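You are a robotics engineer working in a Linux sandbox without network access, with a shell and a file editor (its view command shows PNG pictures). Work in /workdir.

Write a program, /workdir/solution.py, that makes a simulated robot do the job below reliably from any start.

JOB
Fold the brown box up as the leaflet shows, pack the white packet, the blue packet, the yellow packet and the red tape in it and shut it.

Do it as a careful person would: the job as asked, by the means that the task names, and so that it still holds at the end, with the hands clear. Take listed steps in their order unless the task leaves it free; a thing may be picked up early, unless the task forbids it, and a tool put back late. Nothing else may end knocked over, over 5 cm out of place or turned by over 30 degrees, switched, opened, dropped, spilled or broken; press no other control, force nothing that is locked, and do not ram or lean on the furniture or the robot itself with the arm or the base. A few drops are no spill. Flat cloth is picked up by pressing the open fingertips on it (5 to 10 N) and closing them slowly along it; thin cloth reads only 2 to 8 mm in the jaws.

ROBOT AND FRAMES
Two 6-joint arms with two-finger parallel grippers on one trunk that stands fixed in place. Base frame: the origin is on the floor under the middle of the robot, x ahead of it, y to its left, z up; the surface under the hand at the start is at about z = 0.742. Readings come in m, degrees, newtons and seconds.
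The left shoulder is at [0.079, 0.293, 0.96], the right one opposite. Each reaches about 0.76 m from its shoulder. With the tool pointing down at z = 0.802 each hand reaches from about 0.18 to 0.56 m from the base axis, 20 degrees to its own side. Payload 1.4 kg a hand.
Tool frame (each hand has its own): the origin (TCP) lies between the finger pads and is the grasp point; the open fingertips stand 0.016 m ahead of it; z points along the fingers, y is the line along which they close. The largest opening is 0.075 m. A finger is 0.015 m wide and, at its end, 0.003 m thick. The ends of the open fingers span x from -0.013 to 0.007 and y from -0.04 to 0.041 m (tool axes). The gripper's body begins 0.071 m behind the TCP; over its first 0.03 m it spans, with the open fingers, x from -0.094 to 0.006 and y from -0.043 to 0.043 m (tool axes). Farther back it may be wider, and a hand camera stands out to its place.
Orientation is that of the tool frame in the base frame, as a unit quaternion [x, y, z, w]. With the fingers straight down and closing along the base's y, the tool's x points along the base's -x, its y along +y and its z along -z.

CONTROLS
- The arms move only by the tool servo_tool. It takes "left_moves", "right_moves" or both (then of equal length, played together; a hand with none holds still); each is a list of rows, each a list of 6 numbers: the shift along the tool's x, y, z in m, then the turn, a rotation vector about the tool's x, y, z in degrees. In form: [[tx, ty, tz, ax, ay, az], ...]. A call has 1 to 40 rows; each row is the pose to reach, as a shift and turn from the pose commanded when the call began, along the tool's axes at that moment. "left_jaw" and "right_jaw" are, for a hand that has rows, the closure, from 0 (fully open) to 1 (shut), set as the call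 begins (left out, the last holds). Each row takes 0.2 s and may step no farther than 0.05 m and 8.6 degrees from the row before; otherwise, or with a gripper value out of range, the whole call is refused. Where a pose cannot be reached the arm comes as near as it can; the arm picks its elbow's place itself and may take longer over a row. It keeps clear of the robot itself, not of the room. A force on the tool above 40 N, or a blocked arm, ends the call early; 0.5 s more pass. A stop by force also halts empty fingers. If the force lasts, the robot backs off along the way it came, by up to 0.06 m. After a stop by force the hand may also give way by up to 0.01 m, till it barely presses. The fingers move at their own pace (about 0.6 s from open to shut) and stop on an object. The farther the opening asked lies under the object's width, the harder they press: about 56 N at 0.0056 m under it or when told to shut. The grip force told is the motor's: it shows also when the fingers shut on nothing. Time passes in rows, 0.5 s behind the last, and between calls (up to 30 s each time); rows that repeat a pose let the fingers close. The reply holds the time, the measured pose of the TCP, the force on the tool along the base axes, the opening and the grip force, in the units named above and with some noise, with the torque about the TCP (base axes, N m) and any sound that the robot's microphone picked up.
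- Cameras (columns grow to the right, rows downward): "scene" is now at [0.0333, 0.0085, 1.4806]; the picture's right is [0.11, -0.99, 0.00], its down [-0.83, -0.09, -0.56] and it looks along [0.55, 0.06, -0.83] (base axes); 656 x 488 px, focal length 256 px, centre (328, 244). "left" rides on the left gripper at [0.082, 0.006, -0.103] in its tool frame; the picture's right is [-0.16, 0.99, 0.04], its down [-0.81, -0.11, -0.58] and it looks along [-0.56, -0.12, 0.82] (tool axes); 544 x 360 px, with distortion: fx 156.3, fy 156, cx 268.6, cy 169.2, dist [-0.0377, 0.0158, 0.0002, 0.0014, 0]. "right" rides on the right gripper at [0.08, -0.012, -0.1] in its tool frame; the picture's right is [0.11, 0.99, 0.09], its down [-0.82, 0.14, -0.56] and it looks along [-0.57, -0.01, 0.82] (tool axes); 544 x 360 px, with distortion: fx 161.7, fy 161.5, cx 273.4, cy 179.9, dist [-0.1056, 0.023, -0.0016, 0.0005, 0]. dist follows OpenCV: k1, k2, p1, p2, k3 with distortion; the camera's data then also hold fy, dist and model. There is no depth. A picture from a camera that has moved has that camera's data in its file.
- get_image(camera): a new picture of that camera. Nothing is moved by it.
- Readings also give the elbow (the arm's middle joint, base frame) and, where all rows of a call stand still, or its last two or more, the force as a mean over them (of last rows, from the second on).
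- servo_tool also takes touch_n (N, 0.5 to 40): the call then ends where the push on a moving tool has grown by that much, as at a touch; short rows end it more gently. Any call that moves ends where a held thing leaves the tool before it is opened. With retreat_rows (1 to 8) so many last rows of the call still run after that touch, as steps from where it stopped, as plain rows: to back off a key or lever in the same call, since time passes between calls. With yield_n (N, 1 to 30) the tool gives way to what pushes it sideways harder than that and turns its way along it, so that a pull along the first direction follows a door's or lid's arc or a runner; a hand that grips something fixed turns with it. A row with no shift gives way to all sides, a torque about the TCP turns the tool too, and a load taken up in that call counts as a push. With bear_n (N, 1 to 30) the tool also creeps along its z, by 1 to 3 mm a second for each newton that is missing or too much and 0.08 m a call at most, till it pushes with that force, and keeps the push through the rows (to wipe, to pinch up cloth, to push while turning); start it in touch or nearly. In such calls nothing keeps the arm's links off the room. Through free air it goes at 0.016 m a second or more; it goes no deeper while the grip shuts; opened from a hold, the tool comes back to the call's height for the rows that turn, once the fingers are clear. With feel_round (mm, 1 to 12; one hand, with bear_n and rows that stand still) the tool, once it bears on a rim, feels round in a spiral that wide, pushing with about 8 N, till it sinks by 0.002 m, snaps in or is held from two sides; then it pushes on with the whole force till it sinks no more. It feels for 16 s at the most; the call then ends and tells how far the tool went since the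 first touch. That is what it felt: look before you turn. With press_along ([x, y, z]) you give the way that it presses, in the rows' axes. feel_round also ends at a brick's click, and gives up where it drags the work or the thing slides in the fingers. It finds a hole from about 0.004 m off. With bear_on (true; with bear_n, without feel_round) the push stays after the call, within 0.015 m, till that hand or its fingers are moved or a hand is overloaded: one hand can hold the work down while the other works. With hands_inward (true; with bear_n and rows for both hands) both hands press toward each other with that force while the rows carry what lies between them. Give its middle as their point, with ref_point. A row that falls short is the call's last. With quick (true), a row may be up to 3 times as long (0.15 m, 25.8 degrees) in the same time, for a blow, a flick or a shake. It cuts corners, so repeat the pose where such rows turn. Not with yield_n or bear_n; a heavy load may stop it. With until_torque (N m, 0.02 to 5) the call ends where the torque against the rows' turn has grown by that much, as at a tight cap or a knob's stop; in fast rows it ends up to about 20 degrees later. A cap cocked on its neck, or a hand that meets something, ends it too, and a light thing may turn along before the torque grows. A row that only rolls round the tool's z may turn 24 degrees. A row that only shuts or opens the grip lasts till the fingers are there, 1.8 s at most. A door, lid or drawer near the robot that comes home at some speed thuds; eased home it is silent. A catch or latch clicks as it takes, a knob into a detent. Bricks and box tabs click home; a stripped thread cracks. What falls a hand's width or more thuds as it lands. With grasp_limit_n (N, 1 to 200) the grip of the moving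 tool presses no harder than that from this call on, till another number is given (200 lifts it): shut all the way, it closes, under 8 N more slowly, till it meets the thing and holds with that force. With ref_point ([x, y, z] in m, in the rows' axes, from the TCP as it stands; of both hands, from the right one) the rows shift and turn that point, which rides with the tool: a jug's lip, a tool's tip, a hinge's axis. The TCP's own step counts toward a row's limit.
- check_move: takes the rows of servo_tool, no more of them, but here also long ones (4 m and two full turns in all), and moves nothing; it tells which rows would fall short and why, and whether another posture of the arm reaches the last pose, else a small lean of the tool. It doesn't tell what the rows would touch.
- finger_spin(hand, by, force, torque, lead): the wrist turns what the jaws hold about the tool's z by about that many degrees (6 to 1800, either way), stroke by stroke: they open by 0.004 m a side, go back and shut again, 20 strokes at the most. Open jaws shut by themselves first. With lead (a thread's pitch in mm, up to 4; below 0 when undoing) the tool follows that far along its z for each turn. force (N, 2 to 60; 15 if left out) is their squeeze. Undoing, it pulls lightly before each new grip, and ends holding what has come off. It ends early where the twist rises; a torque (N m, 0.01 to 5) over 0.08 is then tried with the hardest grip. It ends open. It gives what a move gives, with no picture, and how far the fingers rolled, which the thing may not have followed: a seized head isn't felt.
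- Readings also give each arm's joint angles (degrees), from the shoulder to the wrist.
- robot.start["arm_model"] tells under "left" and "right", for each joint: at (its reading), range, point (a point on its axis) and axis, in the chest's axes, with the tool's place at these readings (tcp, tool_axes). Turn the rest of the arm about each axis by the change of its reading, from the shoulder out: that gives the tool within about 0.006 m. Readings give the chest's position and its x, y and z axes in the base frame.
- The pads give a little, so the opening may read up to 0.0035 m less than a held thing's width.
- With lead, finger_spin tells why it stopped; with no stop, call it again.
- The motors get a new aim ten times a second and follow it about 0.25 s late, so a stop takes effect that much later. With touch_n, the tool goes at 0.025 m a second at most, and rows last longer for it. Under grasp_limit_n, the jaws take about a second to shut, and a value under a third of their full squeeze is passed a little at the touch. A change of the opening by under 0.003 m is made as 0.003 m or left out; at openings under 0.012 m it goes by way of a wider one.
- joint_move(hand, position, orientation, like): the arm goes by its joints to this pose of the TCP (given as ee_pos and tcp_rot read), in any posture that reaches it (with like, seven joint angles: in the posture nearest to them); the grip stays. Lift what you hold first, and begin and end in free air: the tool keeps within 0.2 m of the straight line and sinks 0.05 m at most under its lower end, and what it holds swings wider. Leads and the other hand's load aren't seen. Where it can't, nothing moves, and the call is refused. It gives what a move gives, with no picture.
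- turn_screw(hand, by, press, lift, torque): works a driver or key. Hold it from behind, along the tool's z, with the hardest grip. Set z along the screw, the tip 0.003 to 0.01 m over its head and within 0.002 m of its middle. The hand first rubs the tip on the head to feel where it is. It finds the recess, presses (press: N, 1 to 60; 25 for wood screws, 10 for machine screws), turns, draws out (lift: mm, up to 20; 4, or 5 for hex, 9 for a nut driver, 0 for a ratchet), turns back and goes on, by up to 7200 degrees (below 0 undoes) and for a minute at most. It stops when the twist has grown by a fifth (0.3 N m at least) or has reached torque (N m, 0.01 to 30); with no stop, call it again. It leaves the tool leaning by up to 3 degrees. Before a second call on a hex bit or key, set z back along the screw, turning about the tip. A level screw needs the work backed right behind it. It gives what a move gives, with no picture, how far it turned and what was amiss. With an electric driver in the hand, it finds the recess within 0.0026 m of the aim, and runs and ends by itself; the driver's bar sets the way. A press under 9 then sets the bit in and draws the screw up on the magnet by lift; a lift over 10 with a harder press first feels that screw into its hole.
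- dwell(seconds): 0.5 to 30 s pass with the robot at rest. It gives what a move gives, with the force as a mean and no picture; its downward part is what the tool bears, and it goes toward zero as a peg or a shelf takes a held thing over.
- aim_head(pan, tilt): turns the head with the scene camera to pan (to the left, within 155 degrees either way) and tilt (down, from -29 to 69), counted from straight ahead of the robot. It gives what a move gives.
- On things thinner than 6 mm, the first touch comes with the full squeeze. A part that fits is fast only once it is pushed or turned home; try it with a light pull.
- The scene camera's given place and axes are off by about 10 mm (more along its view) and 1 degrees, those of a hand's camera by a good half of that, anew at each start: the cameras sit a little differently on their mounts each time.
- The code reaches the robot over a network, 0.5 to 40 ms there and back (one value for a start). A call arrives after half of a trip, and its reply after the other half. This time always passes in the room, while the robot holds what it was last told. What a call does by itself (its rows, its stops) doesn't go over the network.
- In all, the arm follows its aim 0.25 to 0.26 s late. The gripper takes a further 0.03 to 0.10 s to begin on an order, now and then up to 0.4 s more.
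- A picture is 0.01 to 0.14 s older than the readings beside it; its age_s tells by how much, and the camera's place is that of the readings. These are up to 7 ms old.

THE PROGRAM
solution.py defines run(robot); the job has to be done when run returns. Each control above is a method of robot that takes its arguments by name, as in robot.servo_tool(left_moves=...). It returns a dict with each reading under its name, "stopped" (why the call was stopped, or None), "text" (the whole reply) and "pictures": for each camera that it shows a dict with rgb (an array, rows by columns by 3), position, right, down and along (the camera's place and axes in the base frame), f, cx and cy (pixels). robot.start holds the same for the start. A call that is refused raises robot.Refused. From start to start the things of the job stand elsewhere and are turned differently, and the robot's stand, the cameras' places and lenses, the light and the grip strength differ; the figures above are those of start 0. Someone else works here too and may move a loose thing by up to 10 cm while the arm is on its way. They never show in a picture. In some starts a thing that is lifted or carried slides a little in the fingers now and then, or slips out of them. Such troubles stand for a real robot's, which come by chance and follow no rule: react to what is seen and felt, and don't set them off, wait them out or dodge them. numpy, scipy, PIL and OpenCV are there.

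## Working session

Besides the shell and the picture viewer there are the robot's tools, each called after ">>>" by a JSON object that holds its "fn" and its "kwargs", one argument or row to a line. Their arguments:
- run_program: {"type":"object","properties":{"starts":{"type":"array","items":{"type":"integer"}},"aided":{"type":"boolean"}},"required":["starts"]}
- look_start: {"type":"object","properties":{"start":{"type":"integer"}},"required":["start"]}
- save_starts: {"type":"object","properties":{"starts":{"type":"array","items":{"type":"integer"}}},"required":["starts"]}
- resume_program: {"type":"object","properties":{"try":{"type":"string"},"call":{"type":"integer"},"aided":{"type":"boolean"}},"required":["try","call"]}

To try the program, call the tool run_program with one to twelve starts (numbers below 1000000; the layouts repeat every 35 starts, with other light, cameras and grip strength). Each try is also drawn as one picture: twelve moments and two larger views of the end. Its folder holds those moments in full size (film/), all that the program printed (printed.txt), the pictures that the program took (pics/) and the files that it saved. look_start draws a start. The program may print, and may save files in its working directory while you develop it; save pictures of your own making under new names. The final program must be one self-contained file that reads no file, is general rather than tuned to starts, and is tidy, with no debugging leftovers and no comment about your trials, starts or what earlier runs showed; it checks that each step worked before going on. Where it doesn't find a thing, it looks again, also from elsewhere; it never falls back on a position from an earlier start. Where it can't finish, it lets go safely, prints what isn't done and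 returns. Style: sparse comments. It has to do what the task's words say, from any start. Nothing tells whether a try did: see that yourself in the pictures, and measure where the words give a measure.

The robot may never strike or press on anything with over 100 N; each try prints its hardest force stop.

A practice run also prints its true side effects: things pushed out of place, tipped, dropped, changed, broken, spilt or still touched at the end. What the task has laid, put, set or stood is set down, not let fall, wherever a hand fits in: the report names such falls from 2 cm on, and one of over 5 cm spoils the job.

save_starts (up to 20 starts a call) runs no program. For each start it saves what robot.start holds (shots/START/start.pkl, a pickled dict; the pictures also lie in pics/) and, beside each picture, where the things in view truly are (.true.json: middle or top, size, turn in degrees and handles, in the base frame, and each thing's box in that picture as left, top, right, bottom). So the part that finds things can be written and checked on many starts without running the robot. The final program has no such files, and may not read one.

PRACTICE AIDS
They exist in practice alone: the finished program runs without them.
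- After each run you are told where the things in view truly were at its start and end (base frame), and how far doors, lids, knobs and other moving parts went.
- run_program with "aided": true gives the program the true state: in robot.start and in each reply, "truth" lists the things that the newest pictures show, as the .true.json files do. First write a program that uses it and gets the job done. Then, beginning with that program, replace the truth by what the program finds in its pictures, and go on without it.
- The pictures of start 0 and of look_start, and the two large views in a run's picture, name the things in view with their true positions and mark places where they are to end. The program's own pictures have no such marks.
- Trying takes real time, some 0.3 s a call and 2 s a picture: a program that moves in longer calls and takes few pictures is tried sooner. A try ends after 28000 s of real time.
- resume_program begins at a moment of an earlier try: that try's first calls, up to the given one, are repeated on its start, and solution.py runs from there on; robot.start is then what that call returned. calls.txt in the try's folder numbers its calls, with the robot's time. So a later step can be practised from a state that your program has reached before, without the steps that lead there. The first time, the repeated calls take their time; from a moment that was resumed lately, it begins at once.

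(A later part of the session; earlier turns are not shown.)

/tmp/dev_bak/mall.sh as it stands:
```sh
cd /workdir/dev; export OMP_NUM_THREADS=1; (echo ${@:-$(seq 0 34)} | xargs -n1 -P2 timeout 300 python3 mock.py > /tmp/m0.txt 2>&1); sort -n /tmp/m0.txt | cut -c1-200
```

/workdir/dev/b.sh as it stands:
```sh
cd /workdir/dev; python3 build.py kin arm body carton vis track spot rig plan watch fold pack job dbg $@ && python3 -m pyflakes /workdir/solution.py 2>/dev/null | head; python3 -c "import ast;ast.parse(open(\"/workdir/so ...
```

View /workdir/view/a.png

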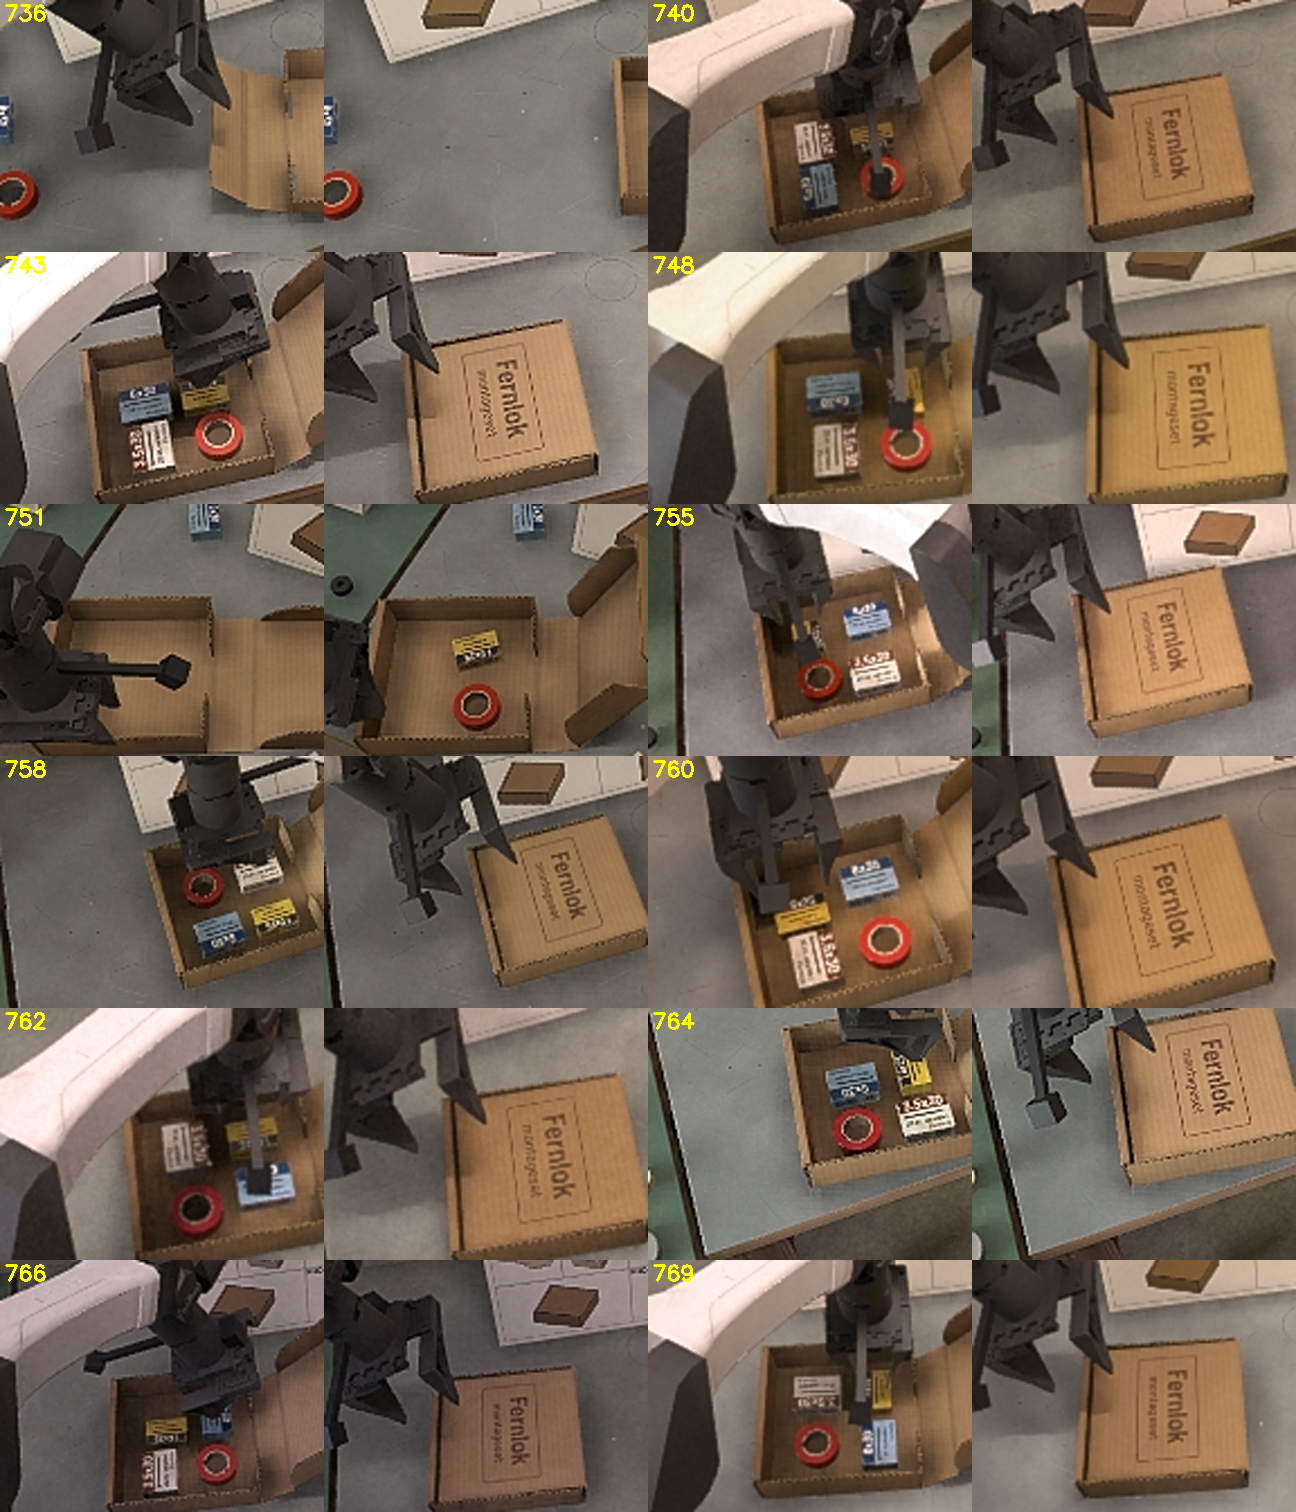

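```bash
cd /workdir/dev; bash b.sh aided x8; sed -n 295,375p fold.py; cat job.py
```

```text
        self.park(self.other(way.arm))
        self.land(way.arm, *way.path); self.say('ridge', way.arm)
        self.go(way.arm, way.path[1].but(push=-31 * UP), wait=20); self.say('ridge', way.arm)
        self.leave(way.arm, way.path[0])
        self.watch(STANDING)

    def raise_back(self):
        """Draws the back wall up by the taut lid, so that its crease gives first, and then pushes both over."""
        def bent(total):
            lid = max(total - 90, min(total / 4, 10))
            return self.box.bent({"back wall": total - lid, "lid": lid, "flap": np.interp(total, (30, 80), (70, 50))})

        def pull(way):
            def grip(bend, force=0.0):
                box = self.box.bent({"back wall": bend, "lid": 0, "flap": self.box.angles["flap"] + 4 + way.tilt * bend / 60})
                return way.around(box, "flap", 18).but(push=box.frames["lid"][:3, :3] @ [0, force, force / 4])

            start, end = way.around(self.box, "flap", 18, 24), grip(60)
            return [start.backed(0.04), start, way.around(self.box, "flap", 18),
                    *(grip(bend, 4) for bend in np.linspace(self.box.angles["back wall"], 60, 7)[1:]),
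                    end, end.but(opening=0.03), end.but(opening=0.03).backed(0.04)]

        def push(way, total):
            reach = np.interp(total, (10, 25, 50, 80), (170, 165, 160, 70))
            return way.against(bent(total), "lid", (way.along, reach), palm=True).but(box=bent(total + 6))

        def shove(way):
            start = push(way, 12).shifted(0.02 * self.box.pose[:3, 1])
            return [start.backed(0.05), start] + [push(way, total) for total in (12, 25, 50, 80, 100, 120)] + [push(way, 50).backed(0.05)]

        pulls = self.straddles("flap", (0, 30, -30), (0, -15, 15, -30, 30), (0, -10, -18, -26), [self.right])
        puller = first(self.ranked(pulls, pull, family("lid")), "the flap")
        shoves = [way for along in (0, 40) for way in self.squared(self.right, (-40, -34), along=along)]
        pusher = first(self.ranked(shoves, shove, family("back wall")), "the lid")
        pin = first(self.pins(puller, list(product((0, 35), (-45, -25, -60))), 16, puller.path[3:-3:2] + pusher.path[-3:-1]), "the box's floor")
        yield puller, pusher, pin

        arm = self.right
        self.park(pin.arm)
        self.travel(arm, puller.path[0])
        self.land(pin.arm, pin.path[0], pin.path[-1])
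        self.go(arm, puller.path[1])
        self.go(arm, puller.path[2], wait=3); self.say('pinch', arm)
        self.go(arm, *puller.path[3:-3], speed=0.05)
        self.dwell(7); self.say('drawn', arm)
        for stance in puller.path[-3:]:
            self.go(arm, stance, wait=1)
        self.box = bent(25)
        self.travel(arm, pusher.path[0])
        self.go(arm, *pusher.path[1:3], speed=0.04); self.say('under', arm)
        self.go(arm, *[push(pusher, total) for total in range(15, 121, 5)])
        self.dwell(7); self.say('held', arm)
        self.go(arm, *[push(pusher, total) for total in range(115, 45, -5)], pusher.path[-1])
        self.box = self.box.bent(RAISED)
        self.leave(pin.arm, pin.path[0])
        self.park(arm)
        self.watch({**RAISED, "flap": 55})

    def shut(self):
        """One hand pushes the lid over; the other is first a stop before the box, then tucks the flap in."""
        def bent(total, flap=55):
            wall = min(np.interp(total, (0, 64, 125), (0, 45, 90)), total - min(self.box.angles["lid"], 55))
            return self.box.bent({"back wall": wall, "lid": total - wall, "flap": flap})

        def push(way, total, force=0.0):
            reach = np.interp(total, (50, 80, 150), (160, 66, 60)) if total < 150 else 52 / sind(total - 90)
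            stance = way.against(bent(total), "lid", (way.along, reach), force, True, 0.075 if total < 153 else 0.066)
            return stance if total < 140 else stance.but(push=-force * UP)

        def round_to(way, total):
            """A lid whose crease has given is pushed close to that crease, or its wings come down before the back wall is up."""
            force = np.interp(total, (78, 135), (0, 2))
            if not limp:
                return push(way, total, force)
            return way.against(bent(total), "lid", (way.along, np.interp(total, (50, 85), (160, 5))), force, True, 0.018)

        def tuck(way, total, flap):
            box, upward = bent(total, flap), way.axes[:, 1] * np.sign(way.axes[2, 1])
            return Stance(frame(apply(box.frames["flap"], [way.along * MM, 0.361, -0.0015]) + upward * 0.0375, way.axes), 0.075, box=box)

from pack import *

# ---------------------------------------------------------------- the job

PACKING = ("red tape", "white packet", "blue packet", "yellow packet")


class Job(Packer):
    working = ()  # the creases that a mishap may have changed

    def possible(self, moves, pose, without=(), demand=0.3, angles=()):
        """Whether the moves would have roomy ways with the box at a pose."""
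        kept, self.demand, self.ignored = (self.box, self.things), demand, without
        self.place(Carton(pose, self.box.angles).bent(dict(angles)))
        try:
            for move, *arguments in moves:
                ways = next(move(*arguments))
                if move == self.carry:
                    self.things[arguments[0]] = self.things[arguments[0]].moved(ways[0].motion)
            return True
        except NoWay:
            return False
        finally:
            (self.box, self.things), self.demand, self.ignored = kept, 0.0, ()

    def act(self, move, *arguments):
        steps = move(*arguments)
        self.planned(move, arguments, next(steps))  #D next(steps)
        try:
            next(steps, None)
            self.setbacks = 0
        except (NoWay, Setback) as setback:  #D except (NoWay, Setback):
            log('  SETBACK', setback)  #D
            self.setbacks += 1
            self.withdraw()
            self.watch({name: self.box.angles[name] for name in self.working}, still=True)
            self.park(*self.arms)
            self.watch({name: self.box.angles[name] for name in self.working})

    def do(self, *move, then=()):
        """Makes a move; first brings the box to where it, and if possible the later ones, can be made."""
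        for _ in range(8):
            try:
                for later, *arguments in then:
                    next(later(*arguments))
                return self.act(*move)
            except NoWay as lack:  #D except NoWay:
                log('  no way', lack, WHYS); WHYS.clear()  #D
                if not any(self.make_way([move, *then], demand) for demand in (0.3, 0.05)):
                    if not then:
                        raise
                    then = ()
        raise Failed("the box doesn't get to a place where it can be worked on")

    def make_way(self, moves, demand=0.3):
        """Slides the box to where the moves can be made, and first takes the things out of its way."""
        for course, swept in self.courses():
            blocking = self.blocking(swept)
            clearing = [(self.carry, name, partial(self.spots, swept=swept)) for name in blocking]
            if self.possible(moves, course[-1], blocking, demand) and self.possible([(self.drag, course)], course[0], blocking, demand) \
                    and self.possible(clearing, course[0], demand=0.0):
                log('  course', six(course[-1])[[0, 1, 5]], blocking)  #D
                with suppress(NoWay):
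                    for move in clearing:
                        self.act(*move)
                    if not self.blocking(swept):
                        self.act(self.drag, course)
                return True
        return False

    def centre(self):
        """Slides the box to a handier place, if there is one."""
        for course, swept in self.courses():
            if self.awkwardness(course[-1]) < self.awkwardness(course[0]) - 0.04:
                if not self.blocking(swept) and self.possible([(self.drag, course)], course[0]):
                    return self.act(self.drag, course)

    def crease(self, name, enough, held):
        self.working = [name]
        for _ in range(18):
            angle = self.box.crease(name)[2]
            if angle >= enough * (1 - 0.05 * self.whim):
                self.whim = 0
                return
            move = self.fold_ear if "ear" in name else self.lay_over if angle > 58 and name in SIDES else self.stroke, name, held
            if self.whim > 0.7 and angle < 58:
                self.make_way([move])
            self.do(*move)
            self.whim = min(self.whim + 0.4, 1.2) if self.box.crease(name)[2] < angle + 4 else 0
        raise Failed(f"the {name} doesn't stay folded")

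    def front(self):
        mends = [(self.lock_front, 0), (self.mend_front,), (self.lock_front, -45), (self.lock_front, 45)]
        pressed = False
        for tries in range(24):
            self.working = STANDING
            wall, bend = self.box.angles["front wall"], self.box.angles["wall top"] + self.box.angles["inner wall"]
            if bend > 160:
                if self.clicks >= 2 and pressed or not mends:
                    return
                pressed = self.lock_front in mends[0]
                self.do(*mends.pop(0))
            elif bend > 42:
                self.do(self.roll_front)
            elif wall > 26:
                self.do(self.crease_top)
            else:
                self.crease("inner wall", min(10 + 3 * tries, 19), 50)
                self.working = STANDING
                self.do(self.raise_front)
        raise Failed("the front wall doesn't lock")

    def prepare(self):
        for arm in self.arms:
            self.jump(arm, arm.forward(np.r_[arm.inverse(arm.read)[0][0], arm.inverse(self.parked(arm))[0][1:]]))
            self.jump(arm, self.parked(arm))
        if not any(self.survey() for _ in range(3)):
            raise Failed("the cameras don't agree on the blank")
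        self.census()

    def fold_tray(self):
        sides = SIDES[::1 if self.box.pose[0, 3] < 0.39 else -1]
        for side in sides[::1 if self.possible([(self.stroke, sides[0], 150)], self.box.pose, demand=0.0) else -1]:
            self.crease(side, 83, 150)
            self.centre()
        for ear in ("left front", "right front", "left back", "right back"):
            self.crease(ear + " ear", 77, 150)
        self.front()

    def fold_lid(self):
        self.centre()
        for side in ("left", "right"):
            self.crease(side + " wing", 89, 165)
        self.crease("flap", 45, 97)
        self.do(self.fetch, then=[(self.raise_back,), (self.shut,)])
        self.working = COVER
        for enough in (28, 20, 18, 16):
            self.do(self.raise_back, then=[(self.shut,)])
            if self.box.angles["back wall"] > enough:
                return
        raise Failed("the back wall doesn't come up")

    def fetch(self):
        """Takes into the tray what the raised lid would cut off. A quarter stays free for the hand that holds the floor down."""
        def slots(thing):
            return [(cost, pose) for cost, pose in self.slots(thing) if gap(pose, self.box.pose @ frame([0.035, -0.035, 0]))[0] > 0.04]

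        yield ()
        for name in PACKING * 2:
            behind = name in self.things and apply(invert(self.box.pose), self.things[name].pose[:3, 3])[1] > 0.09
            if behind and not self.possible([(self.carry, name, self.slots)], self.box.pose, angles=RAISED):
                with suppress(NoWay):
                    self.act(self.carry, name, slots)

    def pack(self):
        self.working, made = (), []
        for _ in range(40):
            if missing := self.census():
                raise Failed("not found: the " + ", the ".join(missing))
            loose = [name for name in PACKING if not self.packed(self.things[name])]
            for name in self.unsettled - set(loose):
                self.unsettled.remove(name)
                with suppress(NoWay):
                    self.act(self.carry, name, self.slots)
                break
            else:
                if not loose:
                    return
                self.pack_one(loose, made)
        raise Failed("the things don't get into the box")

    def pack_one(self, loose, made):
        """Takes one of the things into the box, or else nearer to it."""
        moves = [(self.carry, name, places) for places in (self.slots, self.spots) for name in loose] + [(self.slide, name) for name in loose]
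        moves = [move for move in moves if made.count(move) < (2 if self.spots in move else 10)]
        for move in moves:
            with suppress(NoWay):
                self.act(*move)
                return made.append(move)
        if not any(self.make_way([move], 0.15) for move in moves):
            raise Failed("no hand gets at the " + " or the ".join(loose))

    def close(self):
        self.working, pressed = COVER, False
        for left in range(8, -1, -1):
            total = self.box.angles["back wall"] + self.box.angles["lid"]
            tucked = self.box.angles["flap"] > (45 if total > 174 else 78)
            if tucked and total > (174 if pressed else 179):
                return
            pressed = tucked and total > 166
            if left < 8 and not pressed:
                self.centre()
            if left:
                self.do(self.press_lid if pressed else self.shut)
        raise Failed("the lid doesn't stay shut")

    def work(self):
        stages = {"find the box": self.prepare, "fold its walls": self.fold_tray, "fold its lid": self.fold_lid,
                  "pack it": self.pack, "shut it": self.close}
        try:
            for task in list(stages):
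                stages[task]()
                del stages[task]
        except Exception as trouble:
            self.ended(trouble)  #D
            print(f"Not done: {', '.join(stages)} ({trouble}).")
        if self.table is not None:
            with suppress(Failed, self.robot.Refused):
                if stages:
                    self.withdraw()
                self.park(*self.arms)


def run(robot):
    Job(robot).work()
```

>>> {"fn": "resume_program", "kwargs": {
  "try": "121_start751",
  "call": 760,
  "aided": true
}}

```text
start 751: the program ran to its end; ended at 1711 s after 32 calls; force stops 0; side effects: none; picture: runs/130_start751/film.png
truly, at the start (base frame, m): brown box middle [0.315, -0.138, 0.736], turned 146.0 degrees; white packet middle [0.426, 0.205, 0.746], turned -108.0 degrees; brown box inside top [0.314, -0.14, 0.738], turned 146.0 degrees; blue packet middle [0.469, 0.127, 0.745], turned -112.0 degrees; yellow packet middle [0.369, 0.112, 0.745], turned 29.0 degrees; red tape middle [0.547, 0.008, 0.744], turned 51.0 degrees; brown box right front ear middle [0.287, 0.029, 0.736], turned to -0.0 degrees (shut 90.0, open 0.0); brown box inner wall middle [0.416, 0.01, 0.736], turned to 0.0 degrees (shut 90.0, open 0.0); brown box right side middle [0.218, -0.072, 0.736], turned to 0.0 degrees (shut 90.0, open 0.0); brown box back wall middle [0.246, -0.239, 0.736], turned to -0.0 degrees (shut 90.0, open 0.0); brown box wall top middle [0.4, -0.014, 0.736], turned to -0.0 degrees (shut 90.0, open 0.0); brown box left side middle [0.411, -0.204, 0.736], turned to 0.0 degrees (shut 90.0, open 0.0); brown box front wall middle [0.384, -0.037, 0.736], turned to -0.0 degrees (shut 90.0, open 0.0); brown box right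 back ear middle [0.149, -0.173, 0.736], turned to 0.0 degrees (shut 90.0, open 0.0); brown box left back ear middle [0.343, -0.305, 0.736], turned to 0.0 degrees (shut 90.0, open 0.0); large buffing wheel middle [0.475, 0.294, 0.742], turned -151.0 degrees
truly, at the end (base frame, m): brown box middle [0.416, 0.073, 0.736], turned 164.0 degrees; white packet middle [0.232, -0.092, 0.746], turned 111.0 degrees; brown box inside top [0.415, 0.071, 0.738], turned 164.0 degrees; blue packet middle [0.638, -0.066, 0.745], turned 171.0 degrees; yellow packet middle [0.44, 0.02, 0.748], turned 74.0 degrees; red tape middle [0.368, 0.038, 0.747], turned 104.0 degrees; brown box right front ear middle [0.381, 0.179, 0.762], turned to 89.6 degrees (shut 90.0, open 0.0); brown box wall top middle [0.441, 0.163, 0.787], turned to 94.0 degrees (shut 90.0, open 0.0); brown box right side middle [0.328, 0.097, 0.762], turned to 90.0 degrees (shut 90.0, open 0.0); brown box inner wall middle [0.44, 0.159, 0.762], turned to 85.2 degrees (shut 90.0, open 0.0); brown box front wall middle [0.442, 0.166, 0.762], turned to 89.5 degrees (shut 90.0, open 0.0); brown box right back ear middle [0.33, 0.0, 0.762], turned to 90.3 degrees (shut 90.0, open 0.0); brown box left side middle [0.504, 0.048, 0.762], turned to 89.7 degrees (shut 90.0, open 0.0); large buffing wheel middle [0.475, 0.294, 0.742], turned -151.0 degrees; brown box back wall middle [0.385, -0.039, 0.753], turned to 40.0 degrees (shut 90.0, open 0.0); brown box left back ear middle [0.451, -0.035, 0.762], turned to 88.3 degrees (shut 90.0, open 0.0)
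truly, parts that move: brown box right front ear turns from 90 (shut) to 0 (open) degrees: -0 at the start, -0 to 89.6 on the way, 89.6 at the end; brown box inner wall turns from 90 (shut) to 0 (open) degrees: 0 at the start, 0 to 85.2 on the way, 85.2 at the end; brown box right side turns from 90 (shut) to 0 (open) degrees: 0 at the start, 0 to 90 on the way, 90 at the end; brown box back wall turns from 90 (shut) to 0 (open) degrees: -0 at the start, -0 to 90.5 on the way, 40 at the end; brown box wall top turns from 90 (shut) to 0 (open) degrees: -0 at the start, -0 to 94 on the way, 94 at the end; brown box left side turns from 90 (shut) to 0 (open) degrees: 0 at the start, 0 to 89.7 on the way, 89.7 at the end; brown box front wall turns from 90 (shut) to 0 (open) degrees: -0 at the start, -0 to 89.5 on the way, 89.5 at the end; brown box right back ear turns from 90 (shut) to 0 (open) degrees: 0 at the start, 0 to 90.3 on the way, 90.3 at the end
```

```bash
cd /workdir; cat runs/130_start751/log.txt | cut -c1-260 | head -60; cat dev/t16.py; cat dev/mall.sh; cat dev/mock.py
```

```text
{'fw': 90, 'top': 94, 'in': 85, 'bw': 0, 'lid': 0, 'flap': 54, 'Rs': 90, 'RFe': 90, 'RBe': 90, 'Rw': 94, 'Ls': 90, 'LFe': 90, 'LBe': 88, 'Lw': 98} [414.9  70.9 737.2   0.    0.  164.8]
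  787 see2 0.79 bw=-1/0 lid=4/-0 flap=54?19
  789 see3 0.76 bw=-2/0 lid=3/-0 flap=55/53
789 raise_back r(-30,180,15,-26)0.3 r(-34,0,180,0)0.3 l(30,0,-20)0.5
  799 pinch: r -30,341,14 e0,-0,-2 F0,-0,-0 o2.1 | box416,73/165 B=638,-66,745/171 Ls=90 Lw=98 R=368,38,747/104 RBe=90 Rs=90 Rw=95 W=232,-92,746/111 Y=441,21,748/74 flap=55 fw=90 in=85 top=94
  802 drawn: r -29,213,221 e1,1,-1 F0,1,-3 o2.1 | box416,72/164 R=367,38,747/104 Y=440,20,748/74 bw=53 flap=31 lid=10
  808 under: r 2,321,16 e2,3,-0 F1,2,-0 | R=368,38,747/104 flap=67 lid=-3
  810 held: r 0,68,112 e0,4,-1 F1,3,1 | box416,73/164 LBe=90 bw=90 lid=26
  815 see2 0.75 bw=39/40 lid=11 flap=46
DONE 815 0
from dbg import *
class T(Dev):
    def ease(s,arm,path,touched,others):
        if len(path)==9 and arm is s.right and 'back wall' in touched:
            out=[]
            for st in path:
                WHYS.clear(); e=Dev.ease(s,arm,[st],touched,others); out.append('%.1f'%e if e>=0 else (''.join(WHYS)+'x')[:3])
            if sum(o[0].isalpha() for o in out)<=-1: print('  ',np.round(turn_vector(s.box.pose[:3,:3].T@path[0].pose[:3,:3]@DOWN.T@turn(180*UP))),*out)
        return Dev.ease(s,arm,path,touched,others)
for n in '127_start751/789 119_start611/737 119_start646/844 119_start681/790 120_start628/618 122_start751/783'.split():
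    s=load(T,None,n); print(n)
    try: print(*map(describe,next(s.raise_back())))
    except NoWay as e: print(e)
cd /workdir/dev; export OMP_NUM_THREADS=1; (echo ${@:-$(seq 0 34)} | xargs -n1 -P2 timeout 900 python3 mock.py > /tmp/m0.txt 2>&1); sort -n /tmp/m0.txt | cut -c1-200
from dbg import *
import sys, kin, traceback
class Fake:
    calls=0; Refused=KeyError; known={}
    def __init__(s,st): s.start=st
    def dwell(s,**k): pass
class Mock(Dev):
    def say(s,*a): pass
    def send(s,rows,jaws=None,**o):
        for a,r in rows.items():
            a.aim=r[-1]; q,g=a.motors(a.goal,a.push); a.read=a.forward(q+g*SAG/(SAG+SOFTNESS))
            if jaws and a in jaws: a.opening=jaws[a] or {10:s.width,25:.003,38:.003}.get(o.get('grasp_limit_n'),0)
        return dict(stopped=None,text="")
    def planned(s,m,a,w):
        s.robot.calls+=1; Dev.planned(s,m,a,w)
        if m.__name__==s.stop: raise Failed('stop')
        if m.__name__=='carry': s.width=w[1].width
    def jump(s,a,p): a.goal=a.aim=p; a.read=a.forward(a.motors(p)[0])
    def watch(s,angles=(),still=False,fixed=()):
        s.box=s.box.bent({**dict(angles),**dict(fixed)}); return set(SIZES)
    def prepare(s): pass
    def census(s): s.park(*s.arms)
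    def dwell(s,t): pass
def setup(n):
    R=np.random.default_rng(n); noisy=n>34; n%=35
    L=pickle.load(open('/workdir/dev/layouts.pkl','rb'))[n]
    m=Mock(Fake(pickle.load(open(f'/workdir/shots/{n}/start.pkl','rb')))); m.width=0
    m.box=Carton(L['b']@frame([0,0,.0015])); F={1:(355,29),3:(355,24),16:(358,-212),21:(353,-22),31:(333,-44)}.get(n,(355,0)); F=frame(np.r_[F,0]*MM); m.furnish(L['t'],L['t']@F)
    m.things={k:Thing(k,frame([*t['centre'][:2],L['z']],turn(UP*t['yaw']))) for k,t in L['T'].items() if k in SIZES}
    if noisy:
        W=frame(R.uniform(-1,1,3)*[.005,.005,.004],turn(UP*R.normal()))
        m.box=Carton(W@m.box.pose); m.things={k:t.moved(W) for k,t in m.things.items()}
        m.furnish(W@m.table@frame(R.normal(size=3)*[.004,.004,0]),W@m.table@F@frame([R.normal()*.003,0,0]))
        for a in m.arms: a.offsets=R.normal(size=6)*[.4,.7,.7,1.2,1.2,3.5]; a.shift=R.normal(size=3)*[.008,.004,.003]
    for a in m.arms: m.jump(a,m.parked(a))
    return m
if __name__=='__main__':
  for n in map(int,sys.argv[1:]):
    os.makedirs(f'/tmp/mock/{n}',exist_ok=True); os.chdir(f'/tmp/mock/{n}'); open('log.txt','w'); t0=time.time()
    m=setup(n); res='ok'; m.stop=os.environ.get('STOP')
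    m.work()
    if hasattr(m,'fault'): res=f'FAILED {m.fault} {WHYS}'
    T=open('log.txt').read()
    print(n,'%.0fs'%(time.time()-t0),'drags',T.count(' drag'),'carries',T.count(' carry'),'slides',T.count(' slide'),'lacks',T.count('lacks'),res,flush=True)
```

```bash
cd /workdir/dev; time timeout 570 bash mall.sh 16 33 51 68 86 103 121 138 156 173
```

```text
real	9m30.002s
user	0m0.005s
sys	0m0.000s
```

```bash
cd /workdir/dev; sed -n 1,220p plan.py
```

```text
from rig import *

# ---------------------------------------------------------------- planning


class Stance:
    """A hand's pose and opening, the force and torque that it pushes with, and the box as it then is."""

    def __init__(self, pose, opening=0.0, push=(), box=None):
        self.pose, self.opening, self.push, self.box = pose, opening, np.r_[push, np.zeros(6)][:6], box

    def but(self, **changes):
        return Stance(**{**vars(self), **changes})

    def shifted(self, shift):
        return self.but(pose=frame(shift) @ self.pose, push=())

    def backed(self, distance):
        return self.shifted(-distance * self.pose[:3, 2])


class Straddle(SimpleNamespace):
    """A way to hold the jaws across a crease. Places are (out, up) in mm from the crease."""

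    def at(self, inner, tilt, opening, press=0.0, share=0.0, moment=0.0, drag=0.0):
        """The inner fingertip at a place; the press acts that share of the way to the outer one."""
        axes = turn(tilt * EX)
        across = axes[:, 1] * opening * MM
        middle = np.r_[self.along, inner] * MM + across / 2 + axes[:, 2] * 7.5 * MM * abs(sind(self.lean))
        pose = self.hinge @ frame(middle, axes @ turn(self.lean * EY) @ turn(self.flip * UP) @ DOWN)
        torque = np.cross(self.hinge[:3, :3] @ across * (share - 0.5), -press * UP) + moment * self.hinge[:3, 0]
        return Stance(pose, opening * MM, np.r_[-press * UP - drag * self.hinge[:3, 1], torque])

    def around(self, box, name, radius, opening=0.0):
        """The fingers to both sides of a panel, that far from its crease."""
        way = Straddle(**{**vars(self), "hinge": box.frames[name] @ PANELS[name].hinge})
        return way.at((radius, opening / 2), -90, opening).but(box=box)


class Poke(SimpleNamespace):
    """A way to hold the fingers, with fixed axes, against the card."""

    EDGES = np.vstack([np.linspace(FINGER[k], FINGER[k + 4], 25) * [1, sign, 1] for k in (1, 3) for sign in (1, -1)])

    def at(self, place, press=0.0, opening=0.0):
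        """The fingertips' lowest corner at the height of a place."""
        rise = np.abs(self.axes[2, :2]) @ [0.0075, 0.003 + opening / 2]
        return Stance(frame(place + rise * UP, self.axes), opening, -press * UP)

    def against(self, box, name, point, force=0.0, palm=False, opening=0.0):
        """At a point (mm, in the hinge's frame) of a panel's outer face."""
        panel, face = PANELS[name], box.frames[name]
        axes = face[:3, :3].T @ self.axes
        tip = apply(panel.hinge, np.r_[point, 0] * MM) - np.sign(self.axes[2, 1]) * axes[:, 1] * opening / 2
        hand = np.vstack([self.EDGES, *[KNUCKLE, KNUCKLE * [1, -1, 1]] * palm])
        edges = (tip + np.vstack([hand + np.sign(hand) * EY * opening / 2, *[PALM] * palm]) @ axes.T) / MM
        sunk = np.max(edges[panel.outside(edges) < 0, 2]) + CARD / 2
        return Stance(frame(apply(face, tip - sunk * MM * UP), self.axes), opening, force * face[:3, 2], box)


def first(ways, what):
    for way in ways:
        return way
    raise NoWay(f"no hand gets at {what}")


class Planner(Rig):
    demand, whim, setbacks, snag, ignored = 0.0, 0.0, 0, 0, ()
    random = np.random.default_rng(0)

    def other(self, arm):
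        return self.left if arm is self.right else self.right

    def straddles(self, name, places, leans=(0,), tilts=(0,), arms=None):
        hinge = self.box.crease(name)[0]
        return [Straddle(arm=arm, hinge=hinge, along=along, flip=flip, lean=lean, tilt=tilt,
                         cost=abs(lean) / 60 + abs(along - places[0]) / 400 + (tilts[0] - tilt) / 25)
                for arm, along, flip, lean, tilt in product(arms or self.arms, places, (0, 180), leans, tilts)]

    def pokes(self, place, leans=(15, 0, 30, 42), rolls=(0, -45, 45, -90, 90), banks=(0,), arms=None):
        """Ways that lean out from the shoulder."""
        ways = []
        for arm, lean, roll, bank in product(arms or self.arms, leans, rolls, banks):
            heading = np.degrees(np.arctan2(*(place - arm.points[0])[1::-1]))
            axes = turn(heading * UP) @ turn(-lean * EY) @ turn(bank * EX) @ turn(roll * UP) @ DOWN
            ways.append(Poke(arm=arm, axes=axes, place=place, cost=(abs(lean - leans[0]) + abs(bank)) / 60 + abs(roll) / 400))
            ways[-1].dbg = lean, roll, bank  #D
        return ways

    def squared(self, arm, tilts, leans=(0, 15, -15, 30, -30, 40), spins=(0, 180), **more):
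        """Ways that are square to the box: tilted toward its front and leaning toward its right."""
        return [Poke(arm=arm, axes=self.box.pose[:3, :3] @ turn(tilt * EX) @ turn(lean * EY) @ turn(spin * UP) @ DOWN,
                     dbg=(tilt, lean, spin),  #D
                     cost=abs(lean) / 60 + abs(tilt - tilts[0]) / 40, **more) for tilt, lean, spin in product(tilts, leans, spins)]

    def clutter(self, but=()):
        return np.vstack([self.beyond] + [thing.cloud for name, thing in self.things.items() if name not in (*but, *self.ignored)])

    def on_table(self, points):
        """How far inside the table's edges points lie."""
        local = apply(invert(self.table), points)[..., :2]
        return np.min(np.minimum(local - TABLE[0] * MM, TABLE[2] * MM - local))

    def room(self, arm, angles, opening, cloud, touched, others):
        """How free a posture is: under 0 it is barred, from 1 on it is roomy."""
        shape = Shape(arm, angles, opening, arm.base(angles))
        lowest = min(shape.corners[8:, 2].min(), (shape.balls[:, 2] - shape.RADII).min())
        farthest = max((shape.corners @ self.table[:3, 0]).max(), (shape.balls @ self.table[:3, 0] + shape.RADII).max())
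        rooms = (shape.from_trunk() - 0.02, shape.distance(self.leaflet) - 0.01, lowest - self.table[2, 3] - 0.006,
                 self.table[:3, 3] @ self.table[:3, 0] + TABLE[1, 0] * MM - farthest,
                 min(map(shape.from_arm, others)) - 0.025, 2 * (shape.distance(cloud) - 0.003),
                 2 * (shape.distance(touched, fingers=False) - 0.003))
        self.why = "plate leaflet table wall arm things touched".split()[np.argmin(rooms)]  #D
        return min(rooms) / 0.015

    def ease(self, arm, path, touched, others):
        """The least room along a path of stances, looked for first where the last path was barred."""
        least, rolls = 1.0, np.zeros(len(path))
        for k in np.roll(range(len(path)), -self.snag):
            stance, box = path[k], path[k].box or self.box
            angles, margin = arm.solve(stance.pose)
            self.why = "reach"  #D
            if margin > 0 and np.any(stance.push):
                (asked, give), force = arm.motors(stance.pose, stance.push), stance.push[:3]
                asked = asked + give
                margin = min(margin, arm.margin(asked), 8 * (24.6 - np.abs(give).max()))
                least = min(least, Shape(arm, asked, stance.opening).from_trunk() / 0.015 - 1)
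                if least < self.demand: self.why = "virtual"  #D
                if force[2] < -6:
                    least = min(least, self.on_table(stance.pose[:3, 3] + np.cross(force, stance.push[3:]) / (force @ force)) / 0.015 - 0.7)
                    if least < self.demand and self.why == "reach": self.why = "edge"  #D
            least, rolls[k] = min(least, (margin - 1) / 8), angles[5]
            if least >= self.demand:
                cloud = np.vstack([self.clutter(touched), box.cloud(set(PANELS) - set(touched))])
                least = min(least, self.room(arm, angles, stance.opening, cloud, box.cloud(set(PANELS) & set(touched)), others))
            if least < self.demand:
                self.snag = k
                return -1
        return -1 if np.any(np.abs(np.diff(rolls)) > 120) else least

    def ranked(self, ways, path, touched=(), beside=None):
        """The ways that are free along their paths, best first. The other arm is parked or at the stances beside."""
        others = {self.other(arm): [self.shape(arm, stance.pose, stance.opening) for stance in beside or [Stance(self.parked(arm))]]
                  for arm in self.arms}
        whim = max(self.whim, 0.4 * min(self.setbacks - 1, 3))
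        queue = sorted((way.cost - 1 + whim * self.random.random(), k, False) for k, way in enumerate(ways))
        while queue:
            cost, k, tried = heapq.heappop(queue)
            way = ways[k]
            if tried:
                yield way
                continue
            way.path = path(way)
            ease = self.ease(way.arm, way.path, touched, others[way.arm])
            way.ease = ease; WHYS[self.why] = WHYS.get(self.why, 0) + 1  #D
            if ease >= self.demand:
                heapq.heappush(queue, (cost + 1 - ease, k, True))

    def pins(self, way, spots, force, beside=None):
        """Ways for the other hand to hold the box down at one of the spots (mm on the flat blank)."""
        def path(pin):
            stance = pin.at(pin.place, force)
            return [stance.backed(0.08), stance.backed(0.04), *(stance.but(box=other.box) for other in beside[1:] if other.box), stance]

        beside = beside or way.path[::len(way.path) // 6 + 1] + way.path[-1:]
        ways = [pin for spot in spots for pin in self.pokes(apply(self.box.pose, np.r_[spot, CARD / 2] * MM),
                                                            banks=(0, -20, 20, -35, 35), arms=[self.other(way.arm)])]
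        touched = {name for name, panel in PANELS.items() if panel.outside(np.array(spots)).min() < 0}
        return self.ranked(ways, path, touched, beside)

    def pinned(self, ways, spots, force):
        return ((way, pin) for way in islice(ways, 3) for pin in self.pins(way, spots, force))

    def travel(self, arm, stance):
        """Takes a hand through free air to a stance."""
        start, end = arm.solve(arm.goal)[0], arm.solve(stance.pose)[0]
        other = self.shape(self.other(arm), self.other(arm).goal, self.other(arm).opening)
        cloud, opening, table = np.vstack([self.clutter(), self.box.cloud()]), max(arm.opening, stance.opening or 0), self.table[2, 3]

        def room(angles):
            tips = apply(arm.base(angles) @ arm.forward(angles), [[0, -opening / 2, 0], [0, opening / 2, 0]])
            return min(self.room(arm, angles, opening, cloud, cloud[:0], [other]), (tips[:, 2].min() - table) / 0.015)

        def raised(pose, height):
            place = np.r_[pose[:2, 3], max(pose[2, 3], table + height)]
            return np.clip(arm.solve(frame(place, pose[:3, :3]))[0], *(arm.range + [10, -10]).T)

        def drawn_in(angles, posture):
            return np.r_[angles[0], posture, angles[5]]

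        routes = [[]] + [[raised(arm.goal, h), raised(stance.pose, h)] for h in (0.1, 0.15, 0.22)]
        routes += [[route[0], drawn_in(start, posture), drawn_in(end, posture), route[1]]
                   for posture in ([15, 95, 65, 90], [-10, 105, 50, 90], [-20, 85, 50, 90]) for route in routes[1:3]]
        ends, best = (room(start), room(end)), (-np.inf, None)
        for tries in range(300):
            if tries >= len(routes):
                varied = (best[1] or routes[1]) + self.random.normal(size=(len(best[1]) or 2, 6)) * [8, 12, 12, 15, 8, 15]
                routes.append(list(np.clip(varied, *(arm.range + [10, -10]).T)))
            stops = [start, *routes[tries], end]
            path = np.vstack([np.linspace(a, b, int(np.max(np.abs(b - a) / [2, 2, 2, 5, 5, 8])) + 2) for a, b in zip(stops, stops[1:])])
            away = [np.max(np.abs(path - angles) / [4, 4, 4, 10, 10, 20], 1) for angles in (start, end)]
            wanted = np.minimum(1.5, np.minimum(ends[0] + away[0] / 2, ends[1] + away[1] / 2) - 0.3)
            spare = np.inf
            for k in self.random.permutation(len(path)):
                if (spare := min(spare, room(path[k]) - wanted[k])) <= best[0]:
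                    break
            else:
                best = spare, routes[tries]
            if best[0] >= -tries / 400:
                break
        if best[0] < 0 or tries > 9: log('  travel lacks %.1f' % best[0], tries, len(best[1]), arm.name, np.round(ends, 1))  #D
        if best[0] < -1.6:
            raise NoWay(f"the {arm.name} arm has no free way")
        reply = self.swing(arm, stance.pose, best[1], stance.opening)
        if reply["stopped"] or "leant" in reply["text"]:
            raise Setback(f"the {arm.name} arm met something on its way")
        if np.abs(arm.inverse(arm.read)[0] - arm.motors(stance.pose)[0]).max() > 0.8:
            self.jump(arm, stance.pose)

    def park(self, *arms):
```

```bash
cat /tmp/m0.txt; ps aux | grep mock | head; for n in 16 33 51 68 86 103 121 138 156 173; do echo "== $n"; ls -la /tmp/mock/$n/log.txt 2>/dev/null; done
```

```text
33 48s drags 3 carries 5 slides 6 lacks 0 ok
51 122s drags 5 carries 9 slides 0 lacks 3 ok
16 179s drags 6 carries 12 slides 0 lacks 2 ok
68 49s drags 3 carries 5 slides 4 lacks 0 ok
86 74s drags 5 carries 7 slides 1 lacks 2 ok
121 102s drags 4 carries 11 slides 1 lacks 2 ok
138 53s drags 4 carries 6 slides 3 lacks 0 ok
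156 90s drags 5 carries 8 slides 0 lacks 2 ok
173 52s drags 2 carries 7 slides 3 lacks 0 ok
agent    25862  0.0  0.0   7696  3232 ?        S    08:49   0:00 timeout 900 python3 mock.py 103
agent    25904  0.0  0.0   4320  2640 ?        S    08:55   0:00 grep mock
== 16
-rw-r--r-- 1 agent agent 3015 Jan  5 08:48 /tmp/mock/16/log.txt
== 33
-rw-r--r-- 1 agent agent 2371 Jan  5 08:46 /tmp/mock/33/log.txt
== 51
-rw-r--r-- 1 agent agent 2844 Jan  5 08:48 /tmp/mock/51/log.txt
== 68
-rw-r--r-- 1 agent agent 2275 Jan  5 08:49 /tmp/mock/68/log.txt
== 86
-rw-r--r-- 1 agent agent 2736 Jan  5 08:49 /tmp/mock/86/log.txt
== 103
-rw-r--r-- 1 agent agent 2076 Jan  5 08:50 /tmp/mock/103/log.txt
== 121
-rw-r--r-- 1 agent agent 2760 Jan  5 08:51 /tmp/mock/121/log.txt
== 138
-rw-r--r-- 1 agent agent 2404 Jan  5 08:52 /tmp/mock/138/log.txt
== 156
-rw-r--r-- 1 agent agent 2811 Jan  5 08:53 /tmp/mock/156/log.txt
== 173
-rw-r--r-- 1 agent agent 2265 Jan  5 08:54 /tmp/mock/173/log.txt
```

```bash
cat /tmp/mock/103/log.txt | cut -c1-220; echo; cat /tmp/mock/16/log.txt | cut -c1-220 | tail -32
```

```text
1 stroke left side 150 r(0,180,0,30)1.0
2 stroke left side 150 r(0,180,0,30)1.0
3 stroke left side 150 r(0,180,0,30)1.0
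4 lay_over left side 150 r(0,180,0,28)1.0
5 stroke right side 150 r(50,0,0,30)0.4
6 stroke right side 150 r(0,0,12,30)0.9
7 stroke right side 150 r(0,0,12,30)1.0
8 lay_over right side 150 r(25,0,0,28)1.0
9 fold_ear left front ear 150 l(30,45,0)0.8 r(15,45,20)1.0
10 fold_ear right front ear 150 l(15,45,0)1.0 r(0,45,0)1.0
11 fold_ear left back ear 150 r(15,-90,0)1.0 l(15,0,0)1.0
  no way no hand gets at the right back ear {'plate': 34, 'reach': 6}
  course [417.9 -24.4 146.8] ['red tape']
12 carry red tape  l()0.6 l(120,44,44)0.0
13 drag  l(0,0,0,90)1.0 [417.9 -24.4 146.8]
14 fold_ear right back ear 150 r(0,45,0)1.0 l(15,0,0)1.0
15 stroke inner wall 50 l(0,0,-12,30)1.0
16 raise_front l(0,0,-24,-36)1.0 r(15,-45,0)1.0
17 crease_top l(0,0,-20,5)0.9
18 roll_front l(0,0,-24,-46)1.0 r(30,90,20)1.0
19 lock_front 0 l(-5,0,90)1.0
20 mend_front l(-25,0,0,0)1.0
21 lock_front -45 l(-5,15,90)1.0
22 lock_front 45 l(-5,0,90)1.0
23 stroke left wing 165 r(-30,180,0,30)0.3
24 stroke left wing 165 r(-30,180,0,30)0.5
25 stroke left wing 165 r(-30,180,0,30)0.8
26 stroke left wing 165 r(-15,180,-12,30)1.0
27 stroke left wing 165 r(-15,180,-12,30)1.0
  no way no hand gets at the right wing {'reach': 368, 'plate': 184, 'things': 8}
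  course [466.8  92.2 162.8] []
28 drag  l(0,0,0,90)1.0 [466.8  92.2 162.8]
29 stroke right wing 165 r(15,0,0,30)1.0
30 stroke right wing 165 r(0,0,0,30)1.0
31 stroke right wing 165 r(0,0,0,30)1.0
32 stroke right wing 165 r(0,0,0,30)1.0
33 stroke right wing 165 r(0,0,0,30)1.0
34 stroke flap 97 r(22,180,0,30)1.0
35 stroke flap 97 r(22,180,0,30)1.0
36 stroke flap 97 r(22,180,0,30)1.0
37 fetch
38 carry yellow packet slots r()1.0 r(180,24,24)0.2
39 raise_back r(-30,180,30,-26)1.0 r(-40,0,180,40)1.0 l(15,-45,-35)0.4
40 carry white packet slots l()1.0 l(0,0,0)0.0
41 carry red tape spots l()0.6 l(120,44,44)0.6
42 carry red tape spots l()0.6 l(120,44,44)0.6
43 slide blue packet l(62,-90,0)0.1
44 slide blue packet l(62,-90,0)0.0

29 stroke left wing 165 r(-30,180,-12,30)1.0
30 stroke left wing 165 r(-30,180,-12,26)1.0
31 stroke left wing 165 r(-30,180,-12,26)1.0
  no way no hand gets at the right wing {'plate': 292, 'reach': 260, 'things': 8}
  course [492.1 -24.5 142. ] ['blue packet', 'red tape']
32 carry blue packet  r()0.9 r(270,0,0)0.8
33 carry red tape  r()1.0 r(30,0,0)1.0
34 drag  l(0,0,0,90)1.0 [492.1 -24.5 142. ]
  travel lacks 0.3 13 4 right [1.3 6.8]
35 stroke right wing 165 r(30,0,0,30)0.4
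36 stroke right wing 165 r(30,0,0,30)1.0
37 stroke right wing 165 r(15,0,0,30)1.0
38 stroke right wing 165 r(15,0,0,30)1.0
39 stroke right wing 165 r(0,0,0,30)1.0
40 stroke flap 97 r(-22,180,0,18)0.1
41 stroke flap 97 r(36,180,-12,30)0.5
42 stroke flap 97 r(0,180,0,22)0.7
  no way no hand gets at the flap {'reach': 111, 'leaflet': 5, 'plate': 4}
  course [447.5  48.4 158. ] ['white packet', 'blue packet', 'yellow packet']
43 carry white packet  l()1.0 l(0,0,0)1.0
44 carry blue packet  r()0.8 r(270,14,14)1.0
45 carry yellow packet  r()0.2 r(0,14,14)1.0
46 drag  l(0,0,0,90)1.0 [447.5  48.4 158. ]
47 fetch
48 carry red tape slots r()1.0 r(90,14,14)0.9
  travel lacks 0.3 15 4 right [6.8 0.9]
49 carry blue packet slots r()0.7 r(270,24,24)1.0
50 raise_back r(-30,180,15,-26)0.5 r(-40,0,180,0)0.4 l(30,0,-20)0.4
51 carry white packet slots l()1.0 l(0,34,34)1.0
52 carry yellow packet spots r()0.9 r(0,0,0)0.3
53 carry yellow packet slots r()0.1 r(0,0,0)1.0
54 shut r(-36,0,180,0)0.9 l(35,15,180,0)0.9 l(25,10,180,0)1.0
```

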